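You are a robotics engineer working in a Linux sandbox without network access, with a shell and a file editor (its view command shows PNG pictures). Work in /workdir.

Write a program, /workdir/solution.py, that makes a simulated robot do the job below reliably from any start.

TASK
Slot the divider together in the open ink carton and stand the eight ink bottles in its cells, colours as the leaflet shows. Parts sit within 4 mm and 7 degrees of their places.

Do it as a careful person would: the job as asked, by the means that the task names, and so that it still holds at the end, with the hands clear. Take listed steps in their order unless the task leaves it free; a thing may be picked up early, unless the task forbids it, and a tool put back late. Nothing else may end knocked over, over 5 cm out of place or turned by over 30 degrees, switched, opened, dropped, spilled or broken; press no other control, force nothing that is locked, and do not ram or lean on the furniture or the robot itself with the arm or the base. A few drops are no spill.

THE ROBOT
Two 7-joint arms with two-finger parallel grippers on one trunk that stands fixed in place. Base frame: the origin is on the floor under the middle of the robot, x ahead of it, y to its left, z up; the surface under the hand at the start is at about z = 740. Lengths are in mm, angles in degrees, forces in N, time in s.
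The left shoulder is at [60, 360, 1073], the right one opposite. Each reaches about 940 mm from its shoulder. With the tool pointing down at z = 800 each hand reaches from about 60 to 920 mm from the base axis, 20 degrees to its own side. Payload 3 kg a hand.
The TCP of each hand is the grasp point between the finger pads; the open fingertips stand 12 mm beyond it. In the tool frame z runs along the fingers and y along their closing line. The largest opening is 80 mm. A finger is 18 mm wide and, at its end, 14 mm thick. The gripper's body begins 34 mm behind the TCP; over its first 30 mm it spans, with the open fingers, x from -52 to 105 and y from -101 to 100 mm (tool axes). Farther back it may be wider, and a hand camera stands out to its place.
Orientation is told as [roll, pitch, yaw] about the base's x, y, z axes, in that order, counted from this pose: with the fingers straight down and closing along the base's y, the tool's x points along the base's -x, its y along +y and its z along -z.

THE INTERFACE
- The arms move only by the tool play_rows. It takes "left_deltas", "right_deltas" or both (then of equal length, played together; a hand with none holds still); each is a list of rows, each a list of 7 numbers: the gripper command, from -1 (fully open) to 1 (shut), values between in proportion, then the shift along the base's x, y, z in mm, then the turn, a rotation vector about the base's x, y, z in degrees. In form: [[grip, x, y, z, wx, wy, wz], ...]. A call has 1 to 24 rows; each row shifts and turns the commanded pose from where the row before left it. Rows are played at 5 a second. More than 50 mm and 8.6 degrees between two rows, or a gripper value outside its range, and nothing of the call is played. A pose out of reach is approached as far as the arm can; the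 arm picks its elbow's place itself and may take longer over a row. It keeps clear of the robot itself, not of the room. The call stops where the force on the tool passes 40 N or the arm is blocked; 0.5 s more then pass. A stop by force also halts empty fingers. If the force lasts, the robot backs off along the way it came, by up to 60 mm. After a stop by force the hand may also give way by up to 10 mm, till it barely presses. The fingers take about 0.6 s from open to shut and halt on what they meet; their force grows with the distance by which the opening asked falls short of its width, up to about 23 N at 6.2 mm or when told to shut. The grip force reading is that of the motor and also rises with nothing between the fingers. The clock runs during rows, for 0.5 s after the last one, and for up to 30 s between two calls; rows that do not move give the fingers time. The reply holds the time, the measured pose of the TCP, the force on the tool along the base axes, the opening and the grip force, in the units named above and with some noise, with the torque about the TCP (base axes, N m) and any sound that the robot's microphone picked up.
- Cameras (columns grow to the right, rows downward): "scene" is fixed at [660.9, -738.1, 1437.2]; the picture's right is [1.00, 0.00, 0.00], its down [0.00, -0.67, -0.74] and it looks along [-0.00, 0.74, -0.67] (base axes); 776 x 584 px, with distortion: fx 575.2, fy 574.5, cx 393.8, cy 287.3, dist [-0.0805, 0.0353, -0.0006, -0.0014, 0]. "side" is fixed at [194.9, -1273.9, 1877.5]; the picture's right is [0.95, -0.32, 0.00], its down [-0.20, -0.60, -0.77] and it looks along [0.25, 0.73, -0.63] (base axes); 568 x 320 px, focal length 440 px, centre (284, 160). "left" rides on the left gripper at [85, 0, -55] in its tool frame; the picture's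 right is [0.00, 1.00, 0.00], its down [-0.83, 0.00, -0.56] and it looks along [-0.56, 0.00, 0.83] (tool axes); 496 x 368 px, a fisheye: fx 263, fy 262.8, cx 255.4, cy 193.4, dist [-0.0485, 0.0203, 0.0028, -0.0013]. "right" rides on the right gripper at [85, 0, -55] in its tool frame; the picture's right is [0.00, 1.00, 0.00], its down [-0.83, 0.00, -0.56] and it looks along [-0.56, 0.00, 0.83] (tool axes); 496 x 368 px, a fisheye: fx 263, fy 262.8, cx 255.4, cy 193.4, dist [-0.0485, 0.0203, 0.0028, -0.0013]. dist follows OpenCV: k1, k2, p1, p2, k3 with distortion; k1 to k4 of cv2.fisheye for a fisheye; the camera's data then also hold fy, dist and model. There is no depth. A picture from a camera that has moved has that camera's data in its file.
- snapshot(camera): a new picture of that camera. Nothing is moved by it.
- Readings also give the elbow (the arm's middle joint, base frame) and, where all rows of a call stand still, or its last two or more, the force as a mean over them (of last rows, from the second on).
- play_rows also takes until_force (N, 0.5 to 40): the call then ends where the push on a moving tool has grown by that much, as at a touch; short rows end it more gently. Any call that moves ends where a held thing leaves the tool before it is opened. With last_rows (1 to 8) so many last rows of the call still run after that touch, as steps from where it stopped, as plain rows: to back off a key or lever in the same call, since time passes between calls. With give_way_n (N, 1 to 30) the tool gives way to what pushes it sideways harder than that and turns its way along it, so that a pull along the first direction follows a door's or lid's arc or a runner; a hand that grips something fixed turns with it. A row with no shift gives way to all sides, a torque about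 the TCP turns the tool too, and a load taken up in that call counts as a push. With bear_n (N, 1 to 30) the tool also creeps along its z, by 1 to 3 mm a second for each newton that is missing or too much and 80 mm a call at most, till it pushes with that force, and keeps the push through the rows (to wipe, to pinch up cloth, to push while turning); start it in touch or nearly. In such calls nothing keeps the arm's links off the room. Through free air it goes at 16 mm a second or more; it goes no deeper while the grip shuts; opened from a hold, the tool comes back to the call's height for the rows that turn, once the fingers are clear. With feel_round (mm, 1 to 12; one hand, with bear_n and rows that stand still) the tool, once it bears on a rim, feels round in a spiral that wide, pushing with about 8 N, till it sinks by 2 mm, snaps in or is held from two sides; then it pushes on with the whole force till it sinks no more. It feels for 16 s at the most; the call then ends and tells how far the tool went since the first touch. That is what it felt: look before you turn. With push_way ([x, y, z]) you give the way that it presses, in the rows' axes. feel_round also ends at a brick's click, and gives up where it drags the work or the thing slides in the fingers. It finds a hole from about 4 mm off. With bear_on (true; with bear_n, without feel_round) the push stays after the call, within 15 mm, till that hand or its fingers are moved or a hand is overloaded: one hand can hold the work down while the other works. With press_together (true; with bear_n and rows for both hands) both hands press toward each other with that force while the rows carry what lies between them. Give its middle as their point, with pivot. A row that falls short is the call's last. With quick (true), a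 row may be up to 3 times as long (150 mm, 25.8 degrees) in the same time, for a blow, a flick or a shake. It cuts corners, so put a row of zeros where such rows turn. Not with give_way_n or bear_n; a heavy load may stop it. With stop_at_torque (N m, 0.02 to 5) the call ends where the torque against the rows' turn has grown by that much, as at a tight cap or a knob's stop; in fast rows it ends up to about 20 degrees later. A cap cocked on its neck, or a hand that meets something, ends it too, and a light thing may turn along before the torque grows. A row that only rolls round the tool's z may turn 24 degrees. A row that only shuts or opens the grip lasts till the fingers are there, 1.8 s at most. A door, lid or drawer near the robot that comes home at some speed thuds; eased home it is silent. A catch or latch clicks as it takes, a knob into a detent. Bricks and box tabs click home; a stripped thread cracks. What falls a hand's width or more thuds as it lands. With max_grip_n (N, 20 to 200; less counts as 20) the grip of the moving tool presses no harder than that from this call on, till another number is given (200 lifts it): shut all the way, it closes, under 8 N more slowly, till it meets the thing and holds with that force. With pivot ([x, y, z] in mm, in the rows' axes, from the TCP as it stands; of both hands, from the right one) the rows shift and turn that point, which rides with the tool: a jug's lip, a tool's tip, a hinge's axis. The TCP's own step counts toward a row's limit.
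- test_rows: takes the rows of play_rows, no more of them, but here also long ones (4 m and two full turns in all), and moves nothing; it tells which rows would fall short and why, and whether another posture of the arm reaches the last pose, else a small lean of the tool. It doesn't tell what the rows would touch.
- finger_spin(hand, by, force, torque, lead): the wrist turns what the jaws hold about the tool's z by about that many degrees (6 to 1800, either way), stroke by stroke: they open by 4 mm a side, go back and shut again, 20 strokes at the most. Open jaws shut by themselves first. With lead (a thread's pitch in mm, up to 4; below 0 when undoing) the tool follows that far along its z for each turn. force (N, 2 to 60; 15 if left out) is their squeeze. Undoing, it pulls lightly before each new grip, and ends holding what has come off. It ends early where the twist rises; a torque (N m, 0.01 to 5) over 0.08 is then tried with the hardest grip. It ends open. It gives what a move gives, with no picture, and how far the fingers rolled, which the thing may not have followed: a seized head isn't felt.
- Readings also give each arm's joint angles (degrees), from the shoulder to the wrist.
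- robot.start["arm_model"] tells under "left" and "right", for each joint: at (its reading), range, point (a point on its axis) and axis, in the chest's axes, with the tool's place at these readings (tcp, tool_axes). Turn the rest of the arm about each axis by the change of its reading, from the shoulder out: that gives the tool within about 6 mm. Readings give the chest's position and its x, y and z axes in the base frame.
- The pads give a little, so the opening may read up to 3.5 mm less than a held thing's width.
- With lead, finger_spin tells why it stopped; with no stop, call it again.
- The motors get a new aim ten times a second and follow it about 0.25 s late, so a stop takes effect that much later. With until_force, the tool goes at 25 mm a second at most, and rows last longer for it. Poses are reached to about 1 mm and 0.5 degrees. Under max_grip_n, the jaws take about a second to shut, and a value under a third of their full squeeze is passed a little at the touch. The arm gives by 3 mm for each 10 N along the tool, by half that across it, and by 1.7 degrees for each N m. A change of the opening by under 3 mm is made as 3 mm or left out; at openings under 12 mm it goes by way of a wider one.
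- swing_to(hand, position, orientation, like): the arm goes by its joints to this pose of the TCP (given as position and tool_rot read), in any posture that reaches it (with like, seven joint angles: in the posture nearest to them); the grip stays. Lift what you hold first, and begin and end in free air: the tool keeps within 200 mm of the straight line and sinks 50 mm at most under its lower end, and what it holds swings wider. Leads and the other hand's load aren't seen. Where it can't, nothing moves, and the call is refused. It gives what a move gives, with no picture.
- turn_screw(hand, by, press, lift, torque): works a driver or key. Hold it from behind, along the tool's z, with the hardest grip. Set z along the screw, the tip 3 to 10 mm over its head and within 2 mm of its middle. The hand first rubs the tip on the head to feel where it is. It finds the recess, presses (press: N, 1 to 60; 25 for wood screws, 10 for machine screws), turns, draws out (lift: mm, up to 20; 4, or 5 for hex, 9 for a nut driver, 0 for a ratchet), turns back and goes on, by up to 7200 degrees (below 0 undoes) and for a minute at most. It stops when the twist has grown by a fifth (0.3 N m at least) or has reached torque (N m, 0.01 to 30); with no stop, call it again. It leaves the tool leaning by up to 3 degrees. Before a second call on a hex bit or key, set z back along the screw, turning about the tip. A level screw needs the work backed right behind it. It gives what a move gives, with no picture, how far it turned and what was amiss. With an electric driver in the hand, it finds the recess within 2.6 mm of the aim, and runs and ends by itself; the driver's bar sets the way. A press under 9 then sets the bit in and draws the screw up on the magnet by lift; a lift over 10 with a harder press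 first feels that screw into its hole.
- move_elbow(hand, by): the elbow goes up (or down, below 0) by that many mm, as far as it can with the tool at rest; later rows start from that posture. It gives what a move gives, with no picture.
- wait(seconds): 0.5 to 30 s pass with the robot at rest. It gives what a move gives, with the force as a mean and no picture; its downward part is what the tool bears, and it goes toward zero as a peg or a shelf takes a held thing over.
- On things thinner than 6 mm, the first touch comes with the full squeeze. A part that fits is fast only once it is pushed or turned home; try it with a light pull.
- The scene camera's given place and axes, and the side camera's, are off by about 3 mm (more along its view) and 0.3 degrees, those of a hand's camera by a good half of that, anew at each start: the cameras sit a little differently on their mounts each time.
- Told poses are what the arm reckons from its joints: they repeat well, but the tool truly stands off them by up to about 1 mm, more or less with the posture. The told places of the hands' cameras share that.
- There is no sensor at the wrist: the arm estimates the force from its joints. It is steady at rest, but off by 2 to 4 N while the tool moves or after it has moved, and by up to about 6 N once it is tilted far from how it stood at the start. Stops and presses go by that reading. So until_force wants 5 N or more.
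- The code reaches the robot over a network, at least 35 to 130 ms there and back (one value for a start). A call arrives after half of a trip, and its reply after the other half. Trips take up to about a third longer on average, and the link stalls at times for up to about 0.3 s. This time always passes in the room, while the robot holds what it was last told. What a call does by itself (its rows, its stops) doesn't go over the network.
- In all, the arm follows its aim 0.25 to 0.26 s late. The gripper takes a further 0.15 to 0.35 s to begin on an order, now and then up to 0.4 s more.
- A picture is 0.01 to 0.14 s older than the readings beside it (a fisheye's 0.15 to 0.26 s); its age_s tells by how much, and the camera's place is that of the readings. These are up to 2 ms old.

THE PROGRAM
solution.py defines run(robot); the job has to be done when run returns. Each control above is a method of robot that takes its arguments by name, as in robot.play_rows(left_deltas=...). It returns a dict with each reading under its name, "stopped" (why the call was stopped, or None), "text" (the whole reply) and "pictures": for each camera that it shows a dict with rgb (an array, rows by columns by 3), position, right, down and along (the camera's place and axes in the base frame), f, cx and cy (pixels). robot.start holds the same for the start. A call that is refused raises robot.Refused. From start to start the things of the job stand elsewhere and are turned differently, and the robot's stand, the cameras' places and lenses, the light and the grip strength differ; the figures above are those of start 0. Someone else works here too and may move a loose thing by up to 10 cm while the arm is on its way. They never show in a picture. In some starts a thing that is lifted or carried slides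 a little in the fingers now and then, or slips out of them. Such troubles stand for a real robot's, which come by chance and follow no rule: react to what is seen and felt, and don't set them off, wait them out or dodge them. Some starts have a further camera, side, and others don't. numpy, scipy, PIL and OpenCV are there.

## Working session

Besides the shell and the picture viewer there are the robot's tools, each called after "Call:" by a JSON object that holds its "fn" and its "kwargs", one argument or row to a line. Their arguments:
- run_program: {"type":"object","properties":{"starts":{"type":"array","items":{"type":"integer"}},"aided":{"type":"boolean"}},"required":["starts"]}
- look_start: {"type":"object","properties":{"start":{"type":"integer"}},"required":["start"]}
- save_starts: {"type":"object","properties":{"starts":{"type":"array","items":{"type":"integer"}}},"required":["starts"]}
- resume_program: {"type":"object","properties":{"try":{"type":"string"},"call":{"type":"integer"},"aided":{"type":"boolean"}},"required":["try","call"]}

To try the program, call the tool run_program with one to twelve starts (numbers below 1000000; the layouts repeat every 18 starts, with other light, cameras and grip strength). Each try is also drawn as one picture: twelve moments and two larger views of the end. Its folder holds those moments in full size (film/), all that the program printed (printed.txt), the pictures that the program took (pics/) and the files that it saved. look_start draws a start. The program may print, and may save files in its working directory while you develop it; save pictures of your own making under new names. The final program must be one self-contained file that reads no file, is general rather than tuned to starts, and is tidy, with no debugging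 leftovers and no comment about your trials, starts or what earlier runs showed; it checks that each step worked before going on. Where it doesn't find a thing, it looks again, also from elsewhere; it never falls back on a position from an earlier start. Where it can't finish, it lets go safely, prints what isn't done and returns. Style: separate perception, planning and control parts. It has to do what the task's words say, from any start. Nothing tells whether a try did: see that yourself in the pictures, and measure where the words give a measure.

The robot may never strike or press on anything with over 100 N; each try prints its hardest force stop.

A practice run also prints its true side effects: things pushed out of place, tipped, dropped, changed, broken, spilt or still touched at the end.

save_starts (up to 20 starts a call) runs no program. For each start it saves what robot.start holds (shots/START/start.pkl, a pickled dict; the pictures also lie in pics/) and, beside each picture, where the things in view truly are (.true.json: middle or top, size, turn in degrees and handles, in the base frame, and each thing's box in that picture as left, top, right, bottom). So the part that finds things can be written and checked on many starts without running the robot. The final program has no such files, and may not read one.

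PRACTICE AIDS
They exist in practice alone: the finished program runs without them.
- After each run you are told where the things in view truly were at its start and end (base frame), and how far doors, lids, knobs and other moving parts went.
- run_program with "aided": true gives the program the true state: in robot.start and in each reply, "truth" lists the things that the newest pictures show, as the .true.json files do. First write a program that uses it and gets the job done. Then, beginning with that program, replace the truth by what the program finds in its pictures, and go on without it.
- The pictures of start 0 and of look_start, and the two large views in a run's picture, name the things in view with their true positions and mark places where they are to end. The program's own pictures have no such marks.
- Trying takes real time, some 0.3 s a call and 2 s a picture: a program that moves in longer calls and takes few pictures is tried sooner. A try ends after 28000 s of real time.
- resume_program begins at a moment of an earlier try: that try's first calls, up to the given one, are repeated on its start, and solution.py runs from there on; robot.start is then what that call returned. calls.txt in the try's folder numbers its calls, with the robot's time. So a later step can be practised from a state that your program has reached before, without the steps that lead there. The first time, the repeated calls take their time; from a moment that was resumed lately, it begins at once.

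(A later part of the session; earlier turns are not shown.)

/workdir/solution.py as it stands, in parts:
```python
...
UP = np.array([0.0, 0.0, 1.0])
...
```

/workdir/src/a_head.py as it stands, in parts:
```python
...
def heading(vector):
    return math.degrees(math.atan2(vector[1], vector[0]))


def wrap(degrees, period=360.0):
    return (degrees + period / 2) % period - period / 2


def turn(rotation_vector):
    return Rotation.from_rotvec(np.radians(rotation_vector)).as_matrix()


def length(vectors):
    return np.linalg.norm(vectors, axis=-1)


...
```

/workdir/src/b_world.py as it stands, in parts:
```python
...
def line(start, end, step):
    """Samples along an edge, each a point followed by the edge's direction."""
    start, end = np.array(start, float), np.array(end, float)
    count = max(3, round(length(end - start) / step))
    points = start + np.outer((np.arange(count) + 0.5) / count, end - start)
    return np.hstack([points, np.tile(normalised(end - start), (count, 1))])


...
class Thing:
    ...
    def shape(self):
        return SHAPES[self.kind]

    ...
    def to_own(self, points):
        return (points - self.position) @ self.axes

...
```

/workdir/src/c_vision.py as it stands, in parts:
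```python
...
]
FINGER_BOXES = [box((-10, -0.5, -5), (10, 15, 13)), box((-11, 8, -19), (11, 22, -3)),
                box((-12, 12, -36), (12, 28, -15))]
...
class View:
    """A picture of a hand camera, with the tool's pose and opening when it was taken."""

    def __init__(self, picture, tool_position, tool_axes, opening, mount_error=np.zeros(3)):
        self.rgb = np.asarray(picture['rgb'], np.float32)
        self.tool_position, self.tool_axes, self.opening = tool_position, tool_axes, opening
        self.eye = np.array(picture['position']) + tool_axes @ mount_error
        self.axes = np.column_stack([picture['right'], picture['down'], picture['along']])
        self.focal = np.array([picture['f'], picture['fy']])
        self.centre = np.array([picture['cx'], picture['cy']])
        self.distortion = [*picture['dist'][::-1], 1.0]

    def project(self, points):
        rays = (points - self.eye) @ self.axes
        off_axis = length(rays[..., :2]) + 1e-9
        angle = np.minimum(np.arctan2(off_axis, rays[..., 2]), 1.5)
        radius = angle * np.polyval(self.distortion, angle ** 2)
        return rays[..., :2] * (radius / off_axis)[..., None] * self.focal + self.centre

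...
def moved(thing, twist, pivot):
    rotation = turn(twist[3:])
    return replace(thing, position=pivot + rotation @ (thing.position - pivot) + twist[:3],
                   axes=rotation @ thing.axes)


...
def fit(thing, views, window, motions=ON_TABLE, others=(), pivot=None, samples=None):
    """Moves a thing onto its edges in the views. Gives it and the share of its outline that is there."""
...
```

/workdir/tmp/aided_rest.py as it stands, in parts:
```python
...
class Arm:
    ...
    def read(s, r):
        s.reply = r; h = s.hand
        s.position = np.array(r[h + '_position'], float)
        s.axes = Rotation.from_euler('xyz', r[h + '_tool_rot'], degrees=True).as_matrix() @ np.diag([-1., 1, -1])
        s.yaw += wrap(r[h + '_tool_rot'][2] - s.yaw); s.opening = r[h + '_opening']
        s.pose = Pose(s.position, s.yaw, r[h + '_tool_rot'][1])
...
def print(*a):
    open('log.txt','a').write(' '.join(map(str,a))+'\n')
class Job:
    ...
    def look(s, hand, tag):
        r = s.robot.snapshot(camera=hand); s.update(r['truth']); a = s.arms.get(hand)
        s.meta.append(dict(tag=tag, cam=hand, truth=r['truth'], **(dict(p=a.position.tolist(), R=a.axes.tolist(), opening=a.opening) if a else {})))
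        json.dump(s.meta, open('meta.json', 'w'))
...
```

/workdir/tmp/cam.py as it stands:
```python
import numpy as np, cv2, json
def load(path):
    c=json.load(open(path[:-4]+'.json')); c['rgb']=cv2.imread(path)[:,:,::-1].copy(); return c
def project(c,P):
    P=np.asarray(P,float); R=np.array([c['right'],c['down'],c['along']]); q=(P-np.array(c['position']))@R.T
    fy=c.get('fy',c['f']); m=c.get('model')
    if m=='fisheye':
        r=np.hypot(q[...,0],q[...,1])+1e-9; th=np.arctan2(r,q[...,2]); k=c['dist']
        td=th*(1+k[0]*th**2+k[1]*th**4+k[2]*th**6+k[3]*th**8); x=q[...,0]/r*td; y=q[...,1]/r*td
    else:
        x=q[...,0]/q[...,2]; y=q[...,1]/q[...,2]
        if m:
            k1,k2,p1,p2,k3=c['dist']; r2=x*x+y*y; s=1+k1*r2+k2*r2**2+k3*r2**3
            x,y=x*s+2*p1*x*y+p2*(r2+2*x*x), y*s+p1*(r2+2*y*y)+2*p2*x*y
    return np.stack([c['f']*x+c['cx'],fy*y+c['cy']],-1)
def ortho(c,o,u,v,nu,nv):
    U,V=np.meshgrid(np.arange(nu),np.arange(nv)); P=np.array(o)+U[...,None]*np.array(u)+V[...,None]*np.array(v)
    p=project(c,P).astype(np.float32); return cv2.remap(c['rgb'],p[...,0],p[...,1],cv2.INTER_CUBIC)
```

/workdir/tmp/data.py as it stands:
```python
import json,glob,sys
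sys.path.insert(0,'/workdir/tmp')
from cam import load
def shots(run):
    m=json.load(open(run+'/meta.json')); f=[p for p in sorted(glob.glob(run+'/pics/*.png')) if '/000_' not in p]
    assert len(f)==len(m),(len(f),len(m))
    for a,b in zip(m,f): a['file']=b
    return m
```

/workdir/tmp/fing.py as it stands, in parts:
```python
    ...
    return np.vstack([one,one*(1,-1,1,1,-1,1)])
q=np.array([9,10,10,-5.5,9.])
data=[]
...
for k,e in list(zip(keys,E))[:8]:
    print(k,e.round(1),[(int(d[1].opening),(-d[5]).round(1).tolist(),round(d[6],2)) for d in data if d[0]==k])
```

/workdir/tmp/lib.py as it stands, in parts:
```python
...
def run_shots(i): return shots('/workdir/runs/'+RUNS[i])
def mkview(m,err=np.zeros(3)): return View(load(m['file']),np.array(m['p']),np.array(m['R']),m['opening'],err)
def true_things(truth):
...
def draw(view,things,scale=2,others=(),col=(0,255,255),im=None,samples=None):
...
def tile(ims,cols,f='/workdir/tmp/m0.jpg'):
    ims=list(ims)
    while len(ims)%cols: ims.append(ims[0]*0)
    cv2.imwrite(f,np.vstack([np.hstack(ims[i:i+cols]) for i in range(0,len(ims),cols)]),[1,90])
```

View /workdir/tmp/m0.jpg

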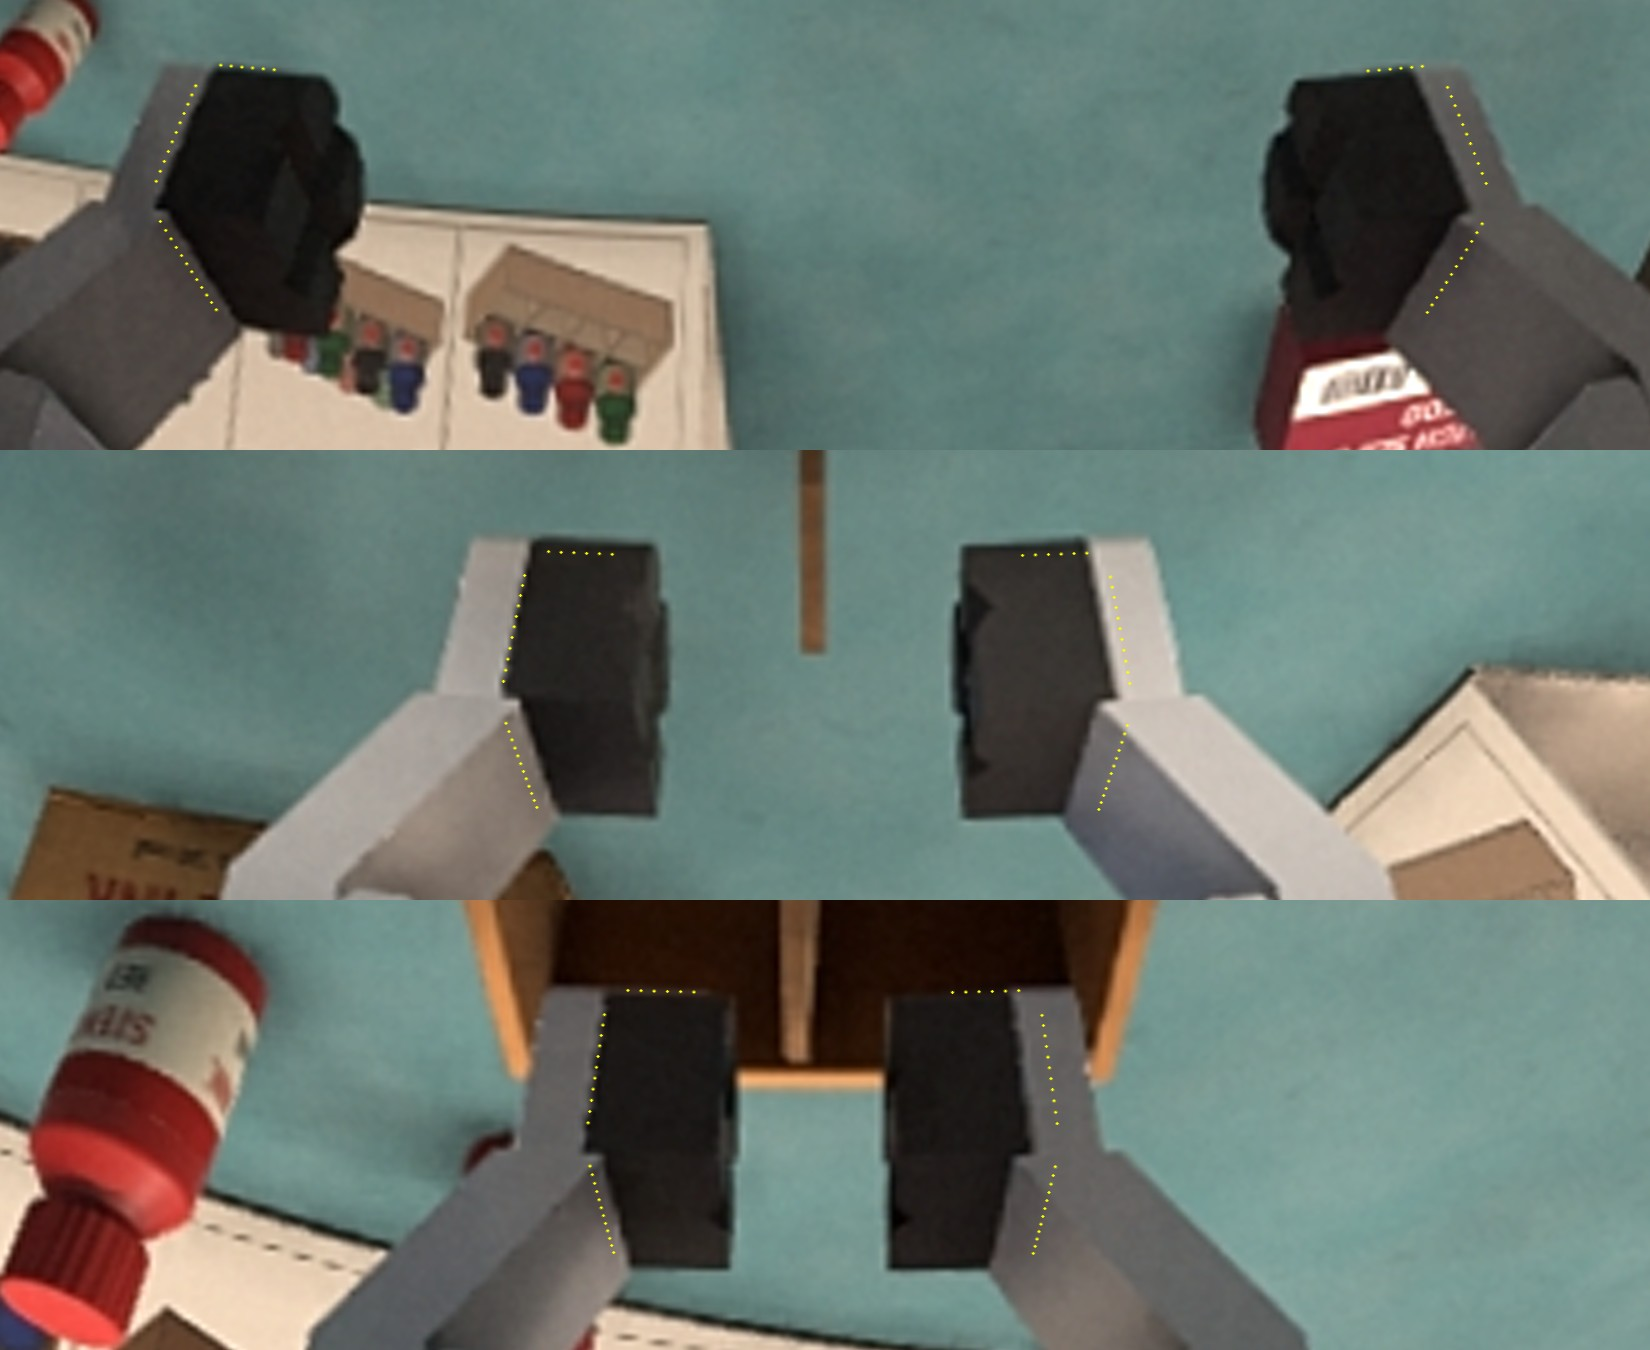

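```bash
cd /workdir; python3 - <<'E'
import sys; sys.path.insert(0,'tmp')
from lib import *
import pickle
np.set_printoptions(suppress=True,precision=2,linewidth=200)
for s in (0,1,3,7,11):
    m=run_shots(s); st=pickle.load(open(f'shots/{s}/start.pkl','rb'))
    for h in ('left','right'):
        c=st['pictures'][h]; R=Rotation.from_euler('xyz',st[h+'_tool_rot'],degrees=True).as_matrix()@np.diag([-1.,1,-1])
        print(s,h,'start',R.T@(np.array(c['position'])-st[h+'_position']),(R.T@c['along']).round(4).tolist(),round(c['f'],1),c['cx'],c['cy'],c['rgb'].shape,c['dist'],c['model'])
        by={}
        for x in m:
            if x['cam']!=h: continue
            c=json.load(open(x['file'][:-4]+'.json')); R=np.array(x['R'])
            by.setdefault(x['tag'].split()[0],[]).append(np.r_[R.T@(np.array(c['position'])-x['p'])-(85,0,-55), np.degrees(np.arctan2(*(R.T@c['along'])[[0,2]]))])
        if s==3:
            for k,a in by.items(): print('    ',k,np.mean(a,0),np.std(a,0))
E
```

```text
0 left start [ 85.7  -0.9 -55.1] [-0.5638, 0.0004, 0.8258] 263.0 255.4 193.4 (368, 496, 3) [-0.05  0.02  0.   -0.  ] fisheye
0 right start [ 85.2   -0.7  -55.05] [-0.5633, 0.0002, 0.8262] 263.0 255.4 193.4 (368, 496, 3) [-0.05  0.02  0.   -0.  ] fisheye
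1 left start [ 84.9  -1.7 -55.1] [-0.563, 0.0002, 0.8265] 263.0 255.4 193.4 (368, 496, 3) [-0.05  0.02  0.   -0.  ] fisheye
1 right start [ 85.   -0.9 -55.5] [-0.5627, -0.0002, 0.8267] 263.0 255.4 193.4 (368, 496, 3) [-0.05  0.02  0.   -0.  ] fisheye
3 left start [ 84.    0.8 -55.2] [-0.5612, -0.0013, 0.8277] 263.0 255.4 193.4 (368, 496, 3) [-0.05  0.02  0.   -0.  ] fisheye
     survey [ -0.36   0.75  -0.38 -34.14] [0.77 0.18 0.1  0.04]
     hover [  0.58   1.16  -0.23 -34.25] [0.19 0.08 0.12 0.03]
     open [  0.6    1.22  -0.32 -34.25] [0.11 0.16 0.11 0.01]
     shut [  0.62   1.17  -0.25 -34.26] [0.09 0.17 0.08 0.01]
     carry [  0.13   1.1   -0.26 -34.24] [0.73 0.31 0.15 0.03]
     above [  0.19   1.03  -0.17 -34.23] [0.78 0.35 0.09 0.04]
     down [  0.09   1.13  -0.24 -34.22] [0.58 0.38 0.06 0.01]
     after [  0.12   1.08  -0.15 -34.23] [0.69 0.31 0.06 0.02]
3 right start [ 84.6    0.55 -55.1 ] [-0.562, -0.0014, 0.8271] 263.0 255.4 193.4 (368, 496, 3) [-0.05  0.02  0.   -0.  ] fisheye
     survey [ -0.32   0.25  -0.54 -34.14] [0.   0.25 0.04 0.  ]
     leaflet [ -0.84   0.55  -0.5  -34.2 ] [0. 0. 0. 0.]
     hover [ -0.52   0.4   -0.49 -34.17] [0.2  0.27 0.26 0.04]
     open [ -0.44   0.21  -0.48 -34.15] [0.12 0.16 0.15 0.04]
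     shut [ -0.47   0.3   -0.38 -34.15] [0.07 0.12 0.16 0.03]
     carry [ -0.49  -0.08  -0.48 -34.17] [0.14 0.29 0.24 0.03]
     above [ -0.49  -0.13  -0.47 -34.15] [0.24 0.28 0.14 0.04]
     down [ -0.58  -0.11  -0.41 -34.15] [0.14 0.26 0.15 0.03]
     after [ -0.59  -0.06  -0.37 -34.14] [0.2  0.37 0.27 0.03]
7 left start [ 85.8   -0.95 -55.3 ] [-0.5621, 0.0005, 0.8271] 263.0 255.4 193.4 (368, 496, 3) [-0.05  0.02  0.   -0.  ] fisheye
7 right start [ 85.2  -0.4 -55.3] [-0.5628, 0.0003, 0.8266] 263.0 255.4 193.4 (368, 496, 3) [-0.05  0.02  0.   -0.  ] fisheye
11 left start [ 83.7    0.2  -55.05] [-0.5617, -0.0009, 0.8273] 263.0 255.4 193.4 (368, 496, 3) [-0.05  0.02  0.   -0.  ] fisheye
11 right start [ 84.2    0.15 -55.5 ] [-0.5614, 0.0004, 0.8275] 263.0 255.4 193.4 (368, 496, 3) [-0.05  0.02  0.   -0.  ] fisheye
```

```bash
cd /workdir; python3 - <<'E'
import sys; sys.path.insert(0,'tmp')
from lib import *
np.set_printoptions(suppress=True,precision=2,linewidth=200)
for s,h in ((3,'left'),(3,'right'),(1,'left')):
    m=run_shots(s); last=None
    for x in m:
        if x['cam']!=h or x['tag'].split()[0] not in('survey','hover','above'): continue
        c=json.load(open(x['file'][:-4]+'.json')); R=np.array(x['R'])
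        d=np.array(c['position'])-x['p']-R@(85,0,-55); C=np.column_stack([c['right'],c['down'],c['along']])
        a=math.radians(34.2); N=np.array([[0,1,0],[-math.cos(a),0,-math.sin(a)],[-math.sin(a),0,math.cos(a)]]).T
        print(s,h,x['tag'][:11].ljust(11),np.round(x['p']),round(heading(-R[:,0])),'world',d,'tool',R.T@d,'rot',Rotation.from_matrix(C@N.T@R.T).as_rotvec(degrees=True))
E
```

```text
3 left survey      [ 480.  231. 1080.] 0 world [1.16 0.93 0.08] tool [-1.13  0.92 -0.27] rot [-0.05  0.1  -0.06]
3 left survey      [ 620.  420. 1080.] -60 world [0.34 0.56 0.54] tool [ 0.4   0.57 -0.48] rot [-0.    0.04 -0.01]
3 left hover long  [623. 287. 844.] -73 world [0.77 1.05 0.05] tool [ 0.78  1.04 -0.05] rot [-0.07  0.05 -0.02]
3 left above long  [578. -20. 848.] 20 world [0.94 0.8  0.05] tool [-1.16  0.43 -0.05] rot [-0.03  0.02 -0.03]
3 left hover short [474. 263. 847.] -73 world [1.08 0.6  0.4 ] tool [ 0.26  1.21 -0.4 ] rot [-0.02  0.05 -0.02]
3 left above short [559. -26. 852.] -70 world [0.99 0.97 0.15] tool [ 0.57  1.27 -0.15] rot [-0.05  0.07 -0.02]
3 left hover short [522. 276. 847.] -73 world [0.9 1.  0.2] tool [ 0.69  1.16 -0.21] rot [-0.1   0.03 -0.05]
3 left above short [599. -13. 852.] -70 world [0.92 1.01 0.2 ] tool [ 0.64  1.21 -0.2 ] rot [-0.11  0.05 -0.  ]
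3 left hover short [570. 291. 848.] -73 world [1.02 0.93 0.25] tool [ 0.58  1.25 -0.25] rot [-0.04 -0.01  0.01]
3 left above short [523. -39. 852.] -70 world [0.9 1.1 0.3] tool [ 0.72  1.22 -0.3 ] rot [-0.06  0.07 -0.02]
3 right survey      [ 480. -230. 1080.] 0 world [0.4  0.5  0.43] tool [-0.32  0.5  -0.5 ] rot [-0.1   0.06 -0.03]
3 right survey      [ 620. -420. 1080.] 60 world [0.21 0.37 0.52] tool [-0.33  0.   -0.58] rot [-0.07  0.01 -0.03]
3 right hover green [ 776. -304.  869.] 0 world [0.4  0.8  0.95] tool [-0.39  0.8  -0.95] rot [-0.09  0.02 -0.05]
3 right above green [497. -28. 881.] 35 world [0.37 0.45 0.4 ] tool [-0.56  0.16 -0.4 ] rot [-0.08  0.05  0.  ]
3 right hover red s [759. -23. 869.] 30 world [-0.01  0.55  0.5 ] tool [-0.26  0.48 -0.5 ] rot [ 0.   -0.01 -0.09]
3 right above red s [535. -13. 881.] 35 world [0.34 0.33 0.55] tool [-0.47  0.08 -0.55] rot [0.03 0.   0.02]
3 right hover blue  [ 560. -132.  869.] 30 world [0.57 0.62 0.6 ] tool [-0.8   0.26 -0.6 ] rot [ 0.    0.   -0.02]
3 right above blue  [573.   1. 881.] 35 world [0.25 0.23 0.5 ] tool [-0.34  0.04 -0.5 ] rot [-0.04 -0.02 -0.05]
3 right hover black [ 631. -412.  869.] 0 world [0.38 0.44 0.35] tool [-0.39  0.44 -0.34] rot [-0.08  0.05 -0.03]
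3 right above black [610.  14. 881.] 35 world [0.43 0.46 0.55] tool [-0.62  0.13 -0.54] rot [-0.05  0.1  -0.  ]
3 right hover blue  [ 446. -139.  870.] 30 world [0.36 0.78 0.35] tool [-0.71  0.5  -0.34] rot [-0.08  0.06 -0.08]
3 right above blue  [510. -64. 881.] 95 world [0.68 0.13 0.7 ] tool [-0.06 -0.68 -0.71] rot [-0.08  0.01 -0.06]
3 right hover black [ 465. -214.  868.] 15 world [ 0.07  0.75 -0.  ] tool [-0.27  0.7   0.01] rot [-0.02 -0.01 -0.09]
3 right above black [548. -52. 881.] 65 world [0.58 0.76 0.2 ] tool [-0.93 -0.2  -0.2 ] rot [-0.01  0.03 -0.04]
3 right hover green [ 350. -162.  868.] 30 world [0.58 0.27 0.46] tool [-0.64 -0.05 -0.46] rot [-0.03  0.06 -0.03]
3 right above green [586. -38. 881.] 65 world [0.64 0.35 0.45] tool [-0.59 -0.43 -0.45] rot [-0.06  0.08 -0.02]
3 right hover red s [ 720. -104.  868.] 15 world [0.62 0.24 0.7 ] tool [-0.66  0.08 -0.71] rot [ 0.01  0.   -0.  ]
3 right above red s [623. -24. 881.] 65 world [0.28 0.28 0.46] tool [-0.37 -0.14 -0.46] rot [-0.02 -0.01 -0.02]
1 left survey      [ 480.  230. 1080.] 0 world [ 0.1  -1.8   0.33] tool [-0.04 -1.8  -0.35] rot [ 0.13  0.02 -0.1 ]
1 left survey      [ 620.  421. 1080.] -60 world [ 0.02 -1.77  0.39] tool [-1.45 -0.87 -0.66] rot [-0.    0.04 -0.01]
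1 left hover long  [763. 183. 844.] -51 world [-0.03 -1.45 -0.1 ] tool [-1.11 -0.94  0.09] rot [ 0.01 -0.1  -0.05]
1 left above long  [ 473. -111.  848.] -132 world [ 0.18 -1.72  0.3 ] tool [-1.16  1.28 -0.31] rot [0.05 0.07 0.03]
1 left hover short [646.  89. 848.] -51 world [-0.04 -1.4   0.4 ] tool [-1.06 -0.91 -0.4 ] rot [ 0.04  0.02 -0.04]
1 left above short [ 474. -113.  852.] -42 world [ 0.19 -1.59  0.15] tool [-1.2  -1.06 -0.16] rot [ 0.04 -0.06  0.03]
1 left hover short [685. 120. 848.] -51 world [ 0.21 -1.48  0.5 ] tool [-1.28 -0.77 -0.51] rot [ 0.03 -0.05 -0.04]
1 left above short [499. -83. 852.] -42 world [ 0.02 -1.59  0.39] tool [-1.09 -1.17 -0.39] rot [0.03 0.03 0.02]
1 left hover short [724. 151. 848.] -51 world [ 0.15 -1.88  0.4 ] tool [-1.56 -1.06 -0.4 ] rot [ 0.07 -0.01 -0.04]
1 left above short [ 447. -143.  852.] -42 world [-0.04 -1.54  0.45] tool [-1.   -1.17 -0.46] rot [0.1  0.02 0.01]
```

```bash
cd /workdir
python3 - <<'E'
import re
s=open('src/c_vision.py').read()
s=s.replace('''    """A picture of a hand camera, with the tool's pose and opening when it was taken."""

    def __init__(self, picture, tool_position, tool_axes, opening, mount_error=np.zeros(3)):
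        self.rgb = np.asarray(picture['rgb'], np.float32)
        self.tool_position, self.tool_axes, self.opening = tool_position, tool_axes, opening
        self.eye = np.array(picture['position']) + tool_axes @ mount_error
        self.axes = np.column_stack([picture['right'], picture['down'], picture['along']])
''','''    """A picture of a hand camera, with the tool's pose and opening when it was taken."""

    def __init__(self, picture, opening, mount_error):
        self.rgb = np.asarray(picture['rgb'], np.float32)
        self.opening = opening
        self.axes = np.column_stack([picture['right'], picture['down'], picture['along']])
        self.tool_axes = self.axes @ CAMERA_AXES.T
        self.tool_position = picture['position'] - self.tool_axes @ CAMERA_PLACE
        self.eye = picture['position'] + self.tool_axes @ mount_error
''')
s=s.replace('''FINGER_BOXES = [''','''CAMERA_PLACE = np.array([85.0, 0.0, -55.0])
CAMERA_AXES = turn(-34.2 * Y) @ turn(90 * UP)
FINGER_BOXES = [''')
open('src/c_vision.py','w').write(s)
s=open('tmp/lib.py').read()
s=s.replace("View(load(m['file']),np.array(m['p']),np.array(m['R']),m['opening'],err)","View(load(m['file']),m['opening'],err)")
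open('tmp/lib.py','w').write(s)
s=open('tmp/fing.py').read()
s=s.replace("q=np.array([9,10,10,-5.5,9.])","q=np.array([9,9.3,8.3,-5.5,9.5]); print(CAMERA_AXES.round(3))").replace("round(d[6],2)","round(float(d[6]),2)")
open('tmp/fing.py','w').write(s)
E
time python3 tmp/fing.py
```

```text
[[ 0.    -0.827 -0.562]
 [ 1.     0.     0.   ]
 [ 0.    -0.562  0.827]]
[ 8.52  9.31  7.95 -5.08 10.19] 0.30973128960471463
[ 0.    0.01 -0.  ] [1.17 1.2  1.49]
(0, 'left') [-0.4  1.1 -2.5] [(80, [0.2, 1.0, -3.2], 0.92), (80, [0.2, 1.1, -3.3], 0.92), (24, [0.5, 1.1, -3.7], 0.95), (24, [0.5, 1.1, -3.6], 0.95), (12, [0.5, 1.1, -4.1], 0.94)]
(0, 'right') [-1.8  0.5  0.5] [(80, [-1.3, 0.6, -0.2], 0.92), (80, [-1.2, 0.5, -0.2], 0.89), (23, [-1.0, 0.5, -0.4], 0.92), (24, [-1.0, 0.5, -0.4], 0.84), (12, [-2.5, 0.5, -1.8], 0.68)]
(1, 'left') [-1.2 -0.1  2.3] [(80, [-0.7, -0.1, 1.6], 0.96), (80, [-0.7, -0.1, 1.6], 0.95), (24, [-0.6, -0.2, 1.4], 0.96), (23, [-0.4, -0.2, 1.2], 0.94), (12, [-0.5, -0.1, 1.0], 0.95)]
(1, 'right') [-1.5  0.5  0.2] [(80, [-1.1, 0.6, -0.5], 0.92), (80, [-1.0, 0.5, -0.4], 0.91), (46, [-1.0, 0.5, -0.7], 0.94), (45, [-1.0, 0.5, -0.7], 0.92), (32, [-0.7, 0.5, -0.9], 0.92)]
(2, 'left') [ 1.6  0.  -1.3] [(80, [2.2, -0.0, -2.0], 0.95), (80, [2.2, -0.0, -2.1], 0.9), (24, [2.2, -0.0, -2.2], 0.79), (23, [2.6, 0.0, -2.5], 0.85), (12, [2.0, 0.0, -2.5], 0.92)]
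(2, 'right') [ 3.4  0.1 -2.3] [(80, [3.8, 0.1, -3.0], 0.94), (80, [3.9, 0.0, -3.0], 0.92), (46, [4.1, 0.0, -3.3], 0.94), (45, [4.2, 0.1, -3.3], 0.93), (32, [3.9, -0.0, -3.1], 0.93)]
(3, 'left') [-0.3  1.5  0.2] [(80, [0.3, 1.5, -0.6], 0.97), (80, [0.3, 1.5, -0.6], 0.97), (24, [0.6, 1.5, -1.0], 0.95), (24, [0.2, 1.5, -0.7], 0.94), (12, [0.4, 1.5, -1.2], 0.94)]
(3, 'right') [-0.4 -0.2 -0.1] [(80, [0.1, -0.2, -0.9], 0.94), (80, [0.1, -0.2, -0.8], 0.84), (46, [0.2, -0.2, -1.0], 0.96), (46, [0.1, -0.2, -1.0], 0.94), (33, [0.0, -0.2, -1.1], 0.9)]
real	0m37.057s
user	0m39.721s
sys	0m0.688s
```

```bash
cd /workdir; cat >> src/c_vision.py <<'E'


def mount_error(views):
    """How far the camera sits off its told place, in tool axes, from where it sees the open pads."""
    errors = []
    for view in views:
        y = view.opening / 2
        pad = np.vstack([line((8.5, y + 9.3, -4), (8.5, y + 9.3, 7), 1),
                         line((7, y + 7.95, -5.1), (-7, y + 7.95, -5.1), 1.2),
                         line((8.5, y + 3, 10.2), (8.5, y + 9, 10.2), 1)])
        tool = Thing('tool', view.tool_position, view.tool_axes)
        seen, support = fit(tool, [view], (6, 6, 6), np.hstack([view.tool_axes.T, np.zeros((3, 3))]),
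                            samples=np.vstack([pad, pad * (1, -1, 1, 1, -1, 1)]))
        if support > 0.6:
            errors.append(-tool.to_own(seen.position))
    return np.median(errors, axis=0) if errors else np.zeros(3)
E
cat >> tmp/lib.py <<'E'
np.set_printoptions(suppress=True,precision=2,linewidth=200)
def errs(m):
    return {h:mount_error([mkview(x) for x in m if x['cam']==h and x['tag']=='survey'][:2]) for h in ('left','right')}
E
cat > tmp/ev1.py <<'E'
import sys; sys.path.insert(0,'tmp')
from lib import *
import pickle
rng=np.random.default_rng(0); R={}
M4=np.eye(6)[[0,1,5,2]]
for s in range(18):
    m=run_shots(s); E=errs(m)
    for x in m:
        if x['cam']=='scene': continue
        tag=x['tag'].split()[0]; T=true_things(x['truth']); v=mkview(x,E[x['cam']]); jobs=[]
        if 'lost' in x['tag']: continue
        if tag in('carry','above','after'): jobs+=[(t,tag+(' strip' if 'strip' in x['tag'] else ' bottle')) for t in T if t.kind=='carton']
        if tag=='hover':
            if 'strip' in x['tag']: jobs+=[(t,'hover') for t in T if t.kind=='rack']
            k='bottle' if 'bottle' in x['tag'] else 'long' if 'long' in x['tag'] else 'short'
            c=[t for t in T if t.kind==k]
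            if c: jobs.append((min(c,key=lambda t:length(t.position-v.tool_position-50*v.tool_axes[:,2])),'hover'))
        for t,name in jobs:
            g=moved(t,np.r_[rng.uniform(-4,4,2),0,0,0,rng.uniform(-2,2)],t.position); o=[u for u in T if u is not t]
            for mode in (('xy','xyz') if t.kind=='carton' else ('xy',)):
                if mode=='xy': f,sup=fit(g,[v],(6,6,0 if t.kind=='bottle' else 4),others=o)
                else: f,sup=fit(g,[v],(6,6,4,0),M4,others=o)
                d=turn(heading(-v.tool_axes[:,0])*UP).T@(f.position-t.position)
                R.setdefault((t.kind,name,mode),[]).append((*d,wrap(f.yaw-t.yaw) if t.kind!='bottle' else 0,sup,s,int(x['file'].split('/')[-1][:3])))
pickle.dump(R,open('tmp/R.pkl','wb'))
for k,a in sorted(R.items()):
    a=np.array(a); e=length(a[:,:2]); print(k,len(a),'med',np.median(a[:,:4],0),'sd',(np.percentile(a[:,:4],84,0)-np.percentile(a[:,:4],16,0))/2,'sup',np.percentile(a[:,4],(0,5,50)),'err',np.percentile(e,(90,99,100)),'worst',a[np.argsort(-e)[:3],5:].astype(int).tolist())
E
time python3 tmp/ev1.py
```

```text
('bottle', 'hover', 'xy') 149 med [-0.9  -0.31  0.    0.  ] sd [0.99 0.94 0.   0.  ] sup [0.46 0.55 0.66] err [2.22 3.16 3.77] worst [[6, 172], [16, 198], [10, 184]]
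('carton', 'above bottle', 'xy') 141 med [-0.09 -0.18  0.   -0.03] sd [1.1  0.9  0.   0.29] sup [0.56 0.62 0.76] err [2.   4.58 5.88] worst [[13, 248], [1, 219], [8, 113]]
('carton', 'above bottle', 'xyz') 141 med [ 0.17 -0.19 -1.05 -0.06] sd [1.1  0.84 0.44 0.3 ] sup [0.62 0.73 0.82] err [1.95 4.59 5.65] worst [[13, 248], [1, 219], [13, 288]]
('carton', 'above strip', 'xy') 72 med [-0.08 -0.42  0.    0.15] sd [1.45 1.61 0.   0.37] sup [0.46 0.53 0.64] err [2.54 4.68 8.28] worst [[7, 30], [17, 72], [14, 50]]
('carton', 'above strip', 'xyz') 72 med [ 0.41 -0.32 -1.2   0.15] sd [1.5  1.25 0.34 0.36] sup [0.56 0.74 0.82] err [2.49 4.31 8.05] worst [[7, 30], [2, 93], [2, 52]]
('carton', 'after bottle', 'xy') 141 med [ 0.   -0.19  0.   -0.05] sd [0.99 1.   0.   0.29] sup [0.56 0.63 0.76] err [2.04 3.27 9.03] worst [[11, 214], [12, 301], [4, 271]]
('carton', 'after bottle', 'xyz') 141 med [ 0.29 -0.25 -1.08 -0.01] sd [1.03 0.9  0.5  0.29] sup [0.59 0.74 0.83] err [ 2.06  3.89 11.17] worst [[11, 214], [11, 273], [12, 301]]
('carton', 'after strip', 'xy') 72 med [ 0.25 -0.36  0.    0.07] sd [1.46 1.3  0.   0.37] sup [0.51 0.57 0.65] err [2.21 2.74 2.8 ] worst [[12, 49], [12, 69], [17, 59]]
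('carton', 'after strip', 'xyz') 72 med [ 0.57 -0.37 -1.21  0.08] sd [1.48 1.29 0.34 0.36] sup [0.67 0.78 0.83] err [2.39 2.81 2.84] worst [[12, 49], [2, 80], [12, 69]]
('carton', 'carry bottle', 'xy') 141 med [ 0.01 -0.28  0.   -0.03] sd [1.17 0.92 0.   0.3 ] sup [0.58 0.68 0.8 ] err [2.47 4.69 4.8 ] worst [[13, 134], [11, 265], [15, 174]]
('carton', 'carry bottle', 'xyz') 141 med [ 0.23 -0.4  -1.01 -0.04] sd [1.15 0.92 0.5  0.32] sup [0.69 0.74 0.85] err [2.29 5.   5.13] worst [[15, 174], [13, 134], [11, 265]]
('carton', 'carry strip', 'xy') 72 med [ 0.1  -0.32  0.    0.13] sd [1.3  1.22 0.   0.4 ] sup [0.59 0.61 0.73] err [2.41 2.67 2.71] worst [[10, 71], [12, 60], [1, 92]]
('carton', 'carry strip', 'xyz') 72 med [ 0.41 -0.31 -1.35  0.12] sd [1.38 1.23 0.46 0.39] sup [0.77 0.8  0.85] err [2.47 2.8  2.98] worst [[2, 91], [1, 92], [2, 49]]
('long', 'hover', 'xy') 18 med [ 0.18 -0.55  0.   -0.05] sd [3.64 1.3  0.   0.31] sup [0.66 0.68 0.74] err [ 9.83 10.31 10.38] worst [[14, 19], [8, 21], [9, 19]]
('rack', 'hover', 'xy') 73 med [-0.09 -0.43  0.    0.09] sd [1.39 1.65 0.   0.3 ] sup [0.37 0.4  0.47] err [2.82 3.63 4.03] worst [[17, 62], [15, 18], [12, 26]]
('short', 'hover', 'xy') 55 med [-1.08 -0.35  0.   -0.14] sd [6.75 1.27 0.   0.32] sup [0.46 0.5  0.6 ] err [16.08 21.5  22.83] worst [[13, 67], [14, 60], [8, 43]]
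real	1m3.485s
user	1m43.288s
sys	0m3.578s
```

```bash
cd /workdir; cat > tmp/ev1.py <<'E'
import sys; sys.path.insert(0,'tmp')
from lib import *
import pickle
rng=np.random.default_rng(0); R=[]
M4=np.eye(6)[[0,1,5,2]]
for s in range(18):
    m=run_shots(s); E=errs(m)
    for i,x in enumerate(m):
        if x['cam']=='scene': continue
        tag=x['tag'].split()[0]; T=true_things(x['truth']); jobs=[]
        if 'lost' in x['tag']: continue
        v=mkview(x,E[x['cam']])
        if tag in('carry','above','after'): jobs+=[(t,tag+(' strip' if 'strip' in x['tag'] else ' bottle')) for t in T if t.kind=='carton']
        if tag=='hover':
            if 'strip' in x['tag']: jobs+=[(t,'hover') for t in T if t.kind=='rack']
            c=[t for t in T if t.kind=='bottle' and 'bottle' in x['tag']]
            if c: jobs.append((min(c,key=lambda t:length(t.position-v.tool_position-50*v.tool_axes[:,2])),'hover'))
        for t,name in jobs:
            g=moved(t,np.r_[rng.uniform(-2,2,2),0,0,0,rng.uniform(-1,1)],t.position); o=[u for u in T if u is not t]
            g=moved(g,np.r_[0,0,-1,0,0,0],g.position)
            f,sup=fit(g,[v],(5,5,0),others=o) if t.kind=='bottle' else fit(g,[v],(5,5,3,0),M4,others=o)
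            R.append(dict(k=t.kind+' '+name,s=s,i=i,h=x['cam'],d=f.position-t.position,yaw=wrap(f.yaw-t.yaw),sup=sup,ty=heading(-v.tool_axes[:,0]),bias=np.array(x['p'])-v.tool_position))
pickle.dump(R,open('tmp/R.pkl','wb'))
E
cat > tmp/ev1b.py <<'E'
import sys; sys.path.insert(0,'tmp')
from lib import *
import pickle
R=pickle.load(open('tmp/R.pkl','rb')); W={}
for key in sorted({(r['s'],r['h']) for r in R}):
    a=[r for r in R if (r['s'],r['h'])==key and 'carton' in r['k']]
    W[key]=np.median([r['d'] for r in a],0)
    if key[0]<6: print(key,W[key],np.median([r['bias'] for r in a],0))
for k in sorted({r['k'] for r in R}):
    a=[r for r in R if r['k']==k]; d=np.array([np.r_[(turn(r['ty']*UP).T@(r['d']-W[r['s'],r['h']]))[:2],r['d'][2],r['yaw'],r['sup']] for r in a]); e=length(d[:,:2])
    print(k,len(a),'med',np.median(d[:,:4],0),'sd',(np.percentile(d[:,:4],84,0)-np.percentile(d[:,:4],16,0))/2,'sup',np.percentile(d[:,4],(0,5,50)),'err',np.percentile(e,(90,99,100)),'worst',[(a[j]['s'],a[j]['i']) for j in np.argsort(-e)[:4]])
E
python3 tmp/ev1.py; python3 tmp/ev1b.py
```

```text
(0, 'left') [ 0.45 -1.5  -0.9 ] [ 0.62  1.05 -0.38]
(0, 'right') [-0.73  0.33 -0.89] [ 0.22  0.57 -0.44]
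(1, 'left') [ 0.28 -1.97 -0.98] [-0.16  1.56 -0.26]
(1, 'right') [ 0.15 -0.74 -0.14] [-0.24  0.81 -0.44]
(2, 'left') [ 1.48 -1.99 -1.32] [-0.82  1.32 -0.28]
(2, 'right') [ 0.81 -0.68 -0.7 ] [-0.51  0.8  -0.61]
(3, 'left') [ 0.81  0.6  -1.54] [-0.9  -0.89 -0.23]
(3, 'right') [ 0.61  0.77 -1.34] [-0.36 -0.37 -0.35]
(4, 'left') [-1.36 -0.34 -0.24] [ 1.56 -0.45 -0.22]
(4, 'right') [-0.92  0.59 -0.79] [ 0.83 -0.03 -0.49]
(5, 'left') [-0.34 -1.24 -1.72] [-0.05  1.48 -0.26]
(5, 'right') [ 0.22 -1.12 -1.34] [-0.14  0.64 -0.45]
bottle hover 149 med [-0.51  0.02 -1.    0.07] sd [0.74 0.53 0.   0.63] sup [0.52 0.59 0.69] err [1.72 2.4  3.1 ] worst [(16, 58), (11, 86), (6, 56), (5, 63)]
carton above bottle 141 med [-0.04  0.   -1.06 -0.06] sd [0.28 0.36 0.45 0.29] sup [0.66 0.72 0.83] err [0.84 4.32 4.97] worst [(14, 52), (2, 38), (17, 39), (4, 52)]
carton above strip 72 med [ 0.09 -0.02 -1.23  0.14] sd [0.35 0.39 0.34 0.37] sup [0.7  0.76 0.82] err [0.81 1.31 1.33] worst [(2, 10), (9, 10), (5, 11), (0, 34)]
carton after bottle 141 med [ 0.13 -0.03 -1.12 -0.01] sd [0.25 0.33 0.52 0.3 ] sup [0.67 0.74 0.83] err [0.92 4.16 5.2 ] worst [(14, 61), (4, 75), (17, 48), (4, 68)]
carton after strip 72 med [ 0.29 -0.01 -1.21  0.08] sd [0.28 0.37 0.34 0.36] sup [0.67 0.77 0.83] err [0.88 3.15 3.72] worst [(17, 20), (3, 12), (11, 15), (2, 12)]
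carton carry bottle 141 med [-0.02 -0.11 -1.04 -0.03] sd [0.37 0.44 0.54 0.31] sup [0.69 0.75 0.86] err [0.94 1.32 2.  ] worst [(16, 61), (15, 37), (16, 75), (12, 101)]
carton carry strip 72 med [ 0.04 -0.03 -1.35  0.12] sd [0.42 0.48 0.45 0.39] sup [0.77 0.8  0.85] err [1.09 1.28 1.38] worst [(8, 17), (9, 9), (11, 19), (0, 26)]
rack hover 73 med [ 0.48 -0.19 -1.71  0.07] sd [0.58 0.75 0.51 0.28] sup [0.46 0.48 0.55] err [1.48 2.16 2.26] worst [(11, 23), (2, 6), (11, 9), (11, 16)]
```

```bash
cd /workdir; cat > tmp/v1.py <<'E'
import sys; sys.path.insert(0,'tmp')
from lib import *
import pickle
R=pickle.load(open('tmp/R.pkl','rb')); ims=[]
for k,s,i in (('carton',14,52),('carton',2,38),('carton',17,39),('bottle',16,58),('bottle',11,86),('bottle',6,56)):
    r=[r for r in R if r['s']==s and r['i']==i and k in r['k']][0]; m=run_shots(s); x=m[i]; v=mkview(x,errs(m)[x['cam']]); T=true_things(x['truth'])
    t=min([t for t in T if t.kind==k],key=lambda t:length(t.position-v.tool_position-50*v.tool_axes[:,2]))
    f=moved(t,np.r_[r['d'],0,0,r['yaw']],t.position); print(r['d'],r['sup'])
    sc=2 if k=='carton' else 4
    im=draw(v,[f],sc,others=[u for u in T if u is not t]); c=(v.project(t.position+40*UP)*sc).astype(int); c=np.clip(c,300,np.array(im.shape[1::-1])-300)
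    ims.append(im[c[1]-300:c[1]+300,c[0]-300:c[0]+300])
tile(ims,3)
E
python3 tmp/v1.py
```

```text
[-4.33  1.24 -0.56] 0.6594442437886832
[-2.58 -3.67 -0.59] 0.803539623450311
[-0.63 -3.06 -0.91] 0.7702531844353302
[-2.88  0.01 -1.  ] 0.5209512512931548
[-1.09 -0.67 -1.  ] 0.6381597137107272
[-3.15 -1.64 -1.  ] 0.6195908348863121
```

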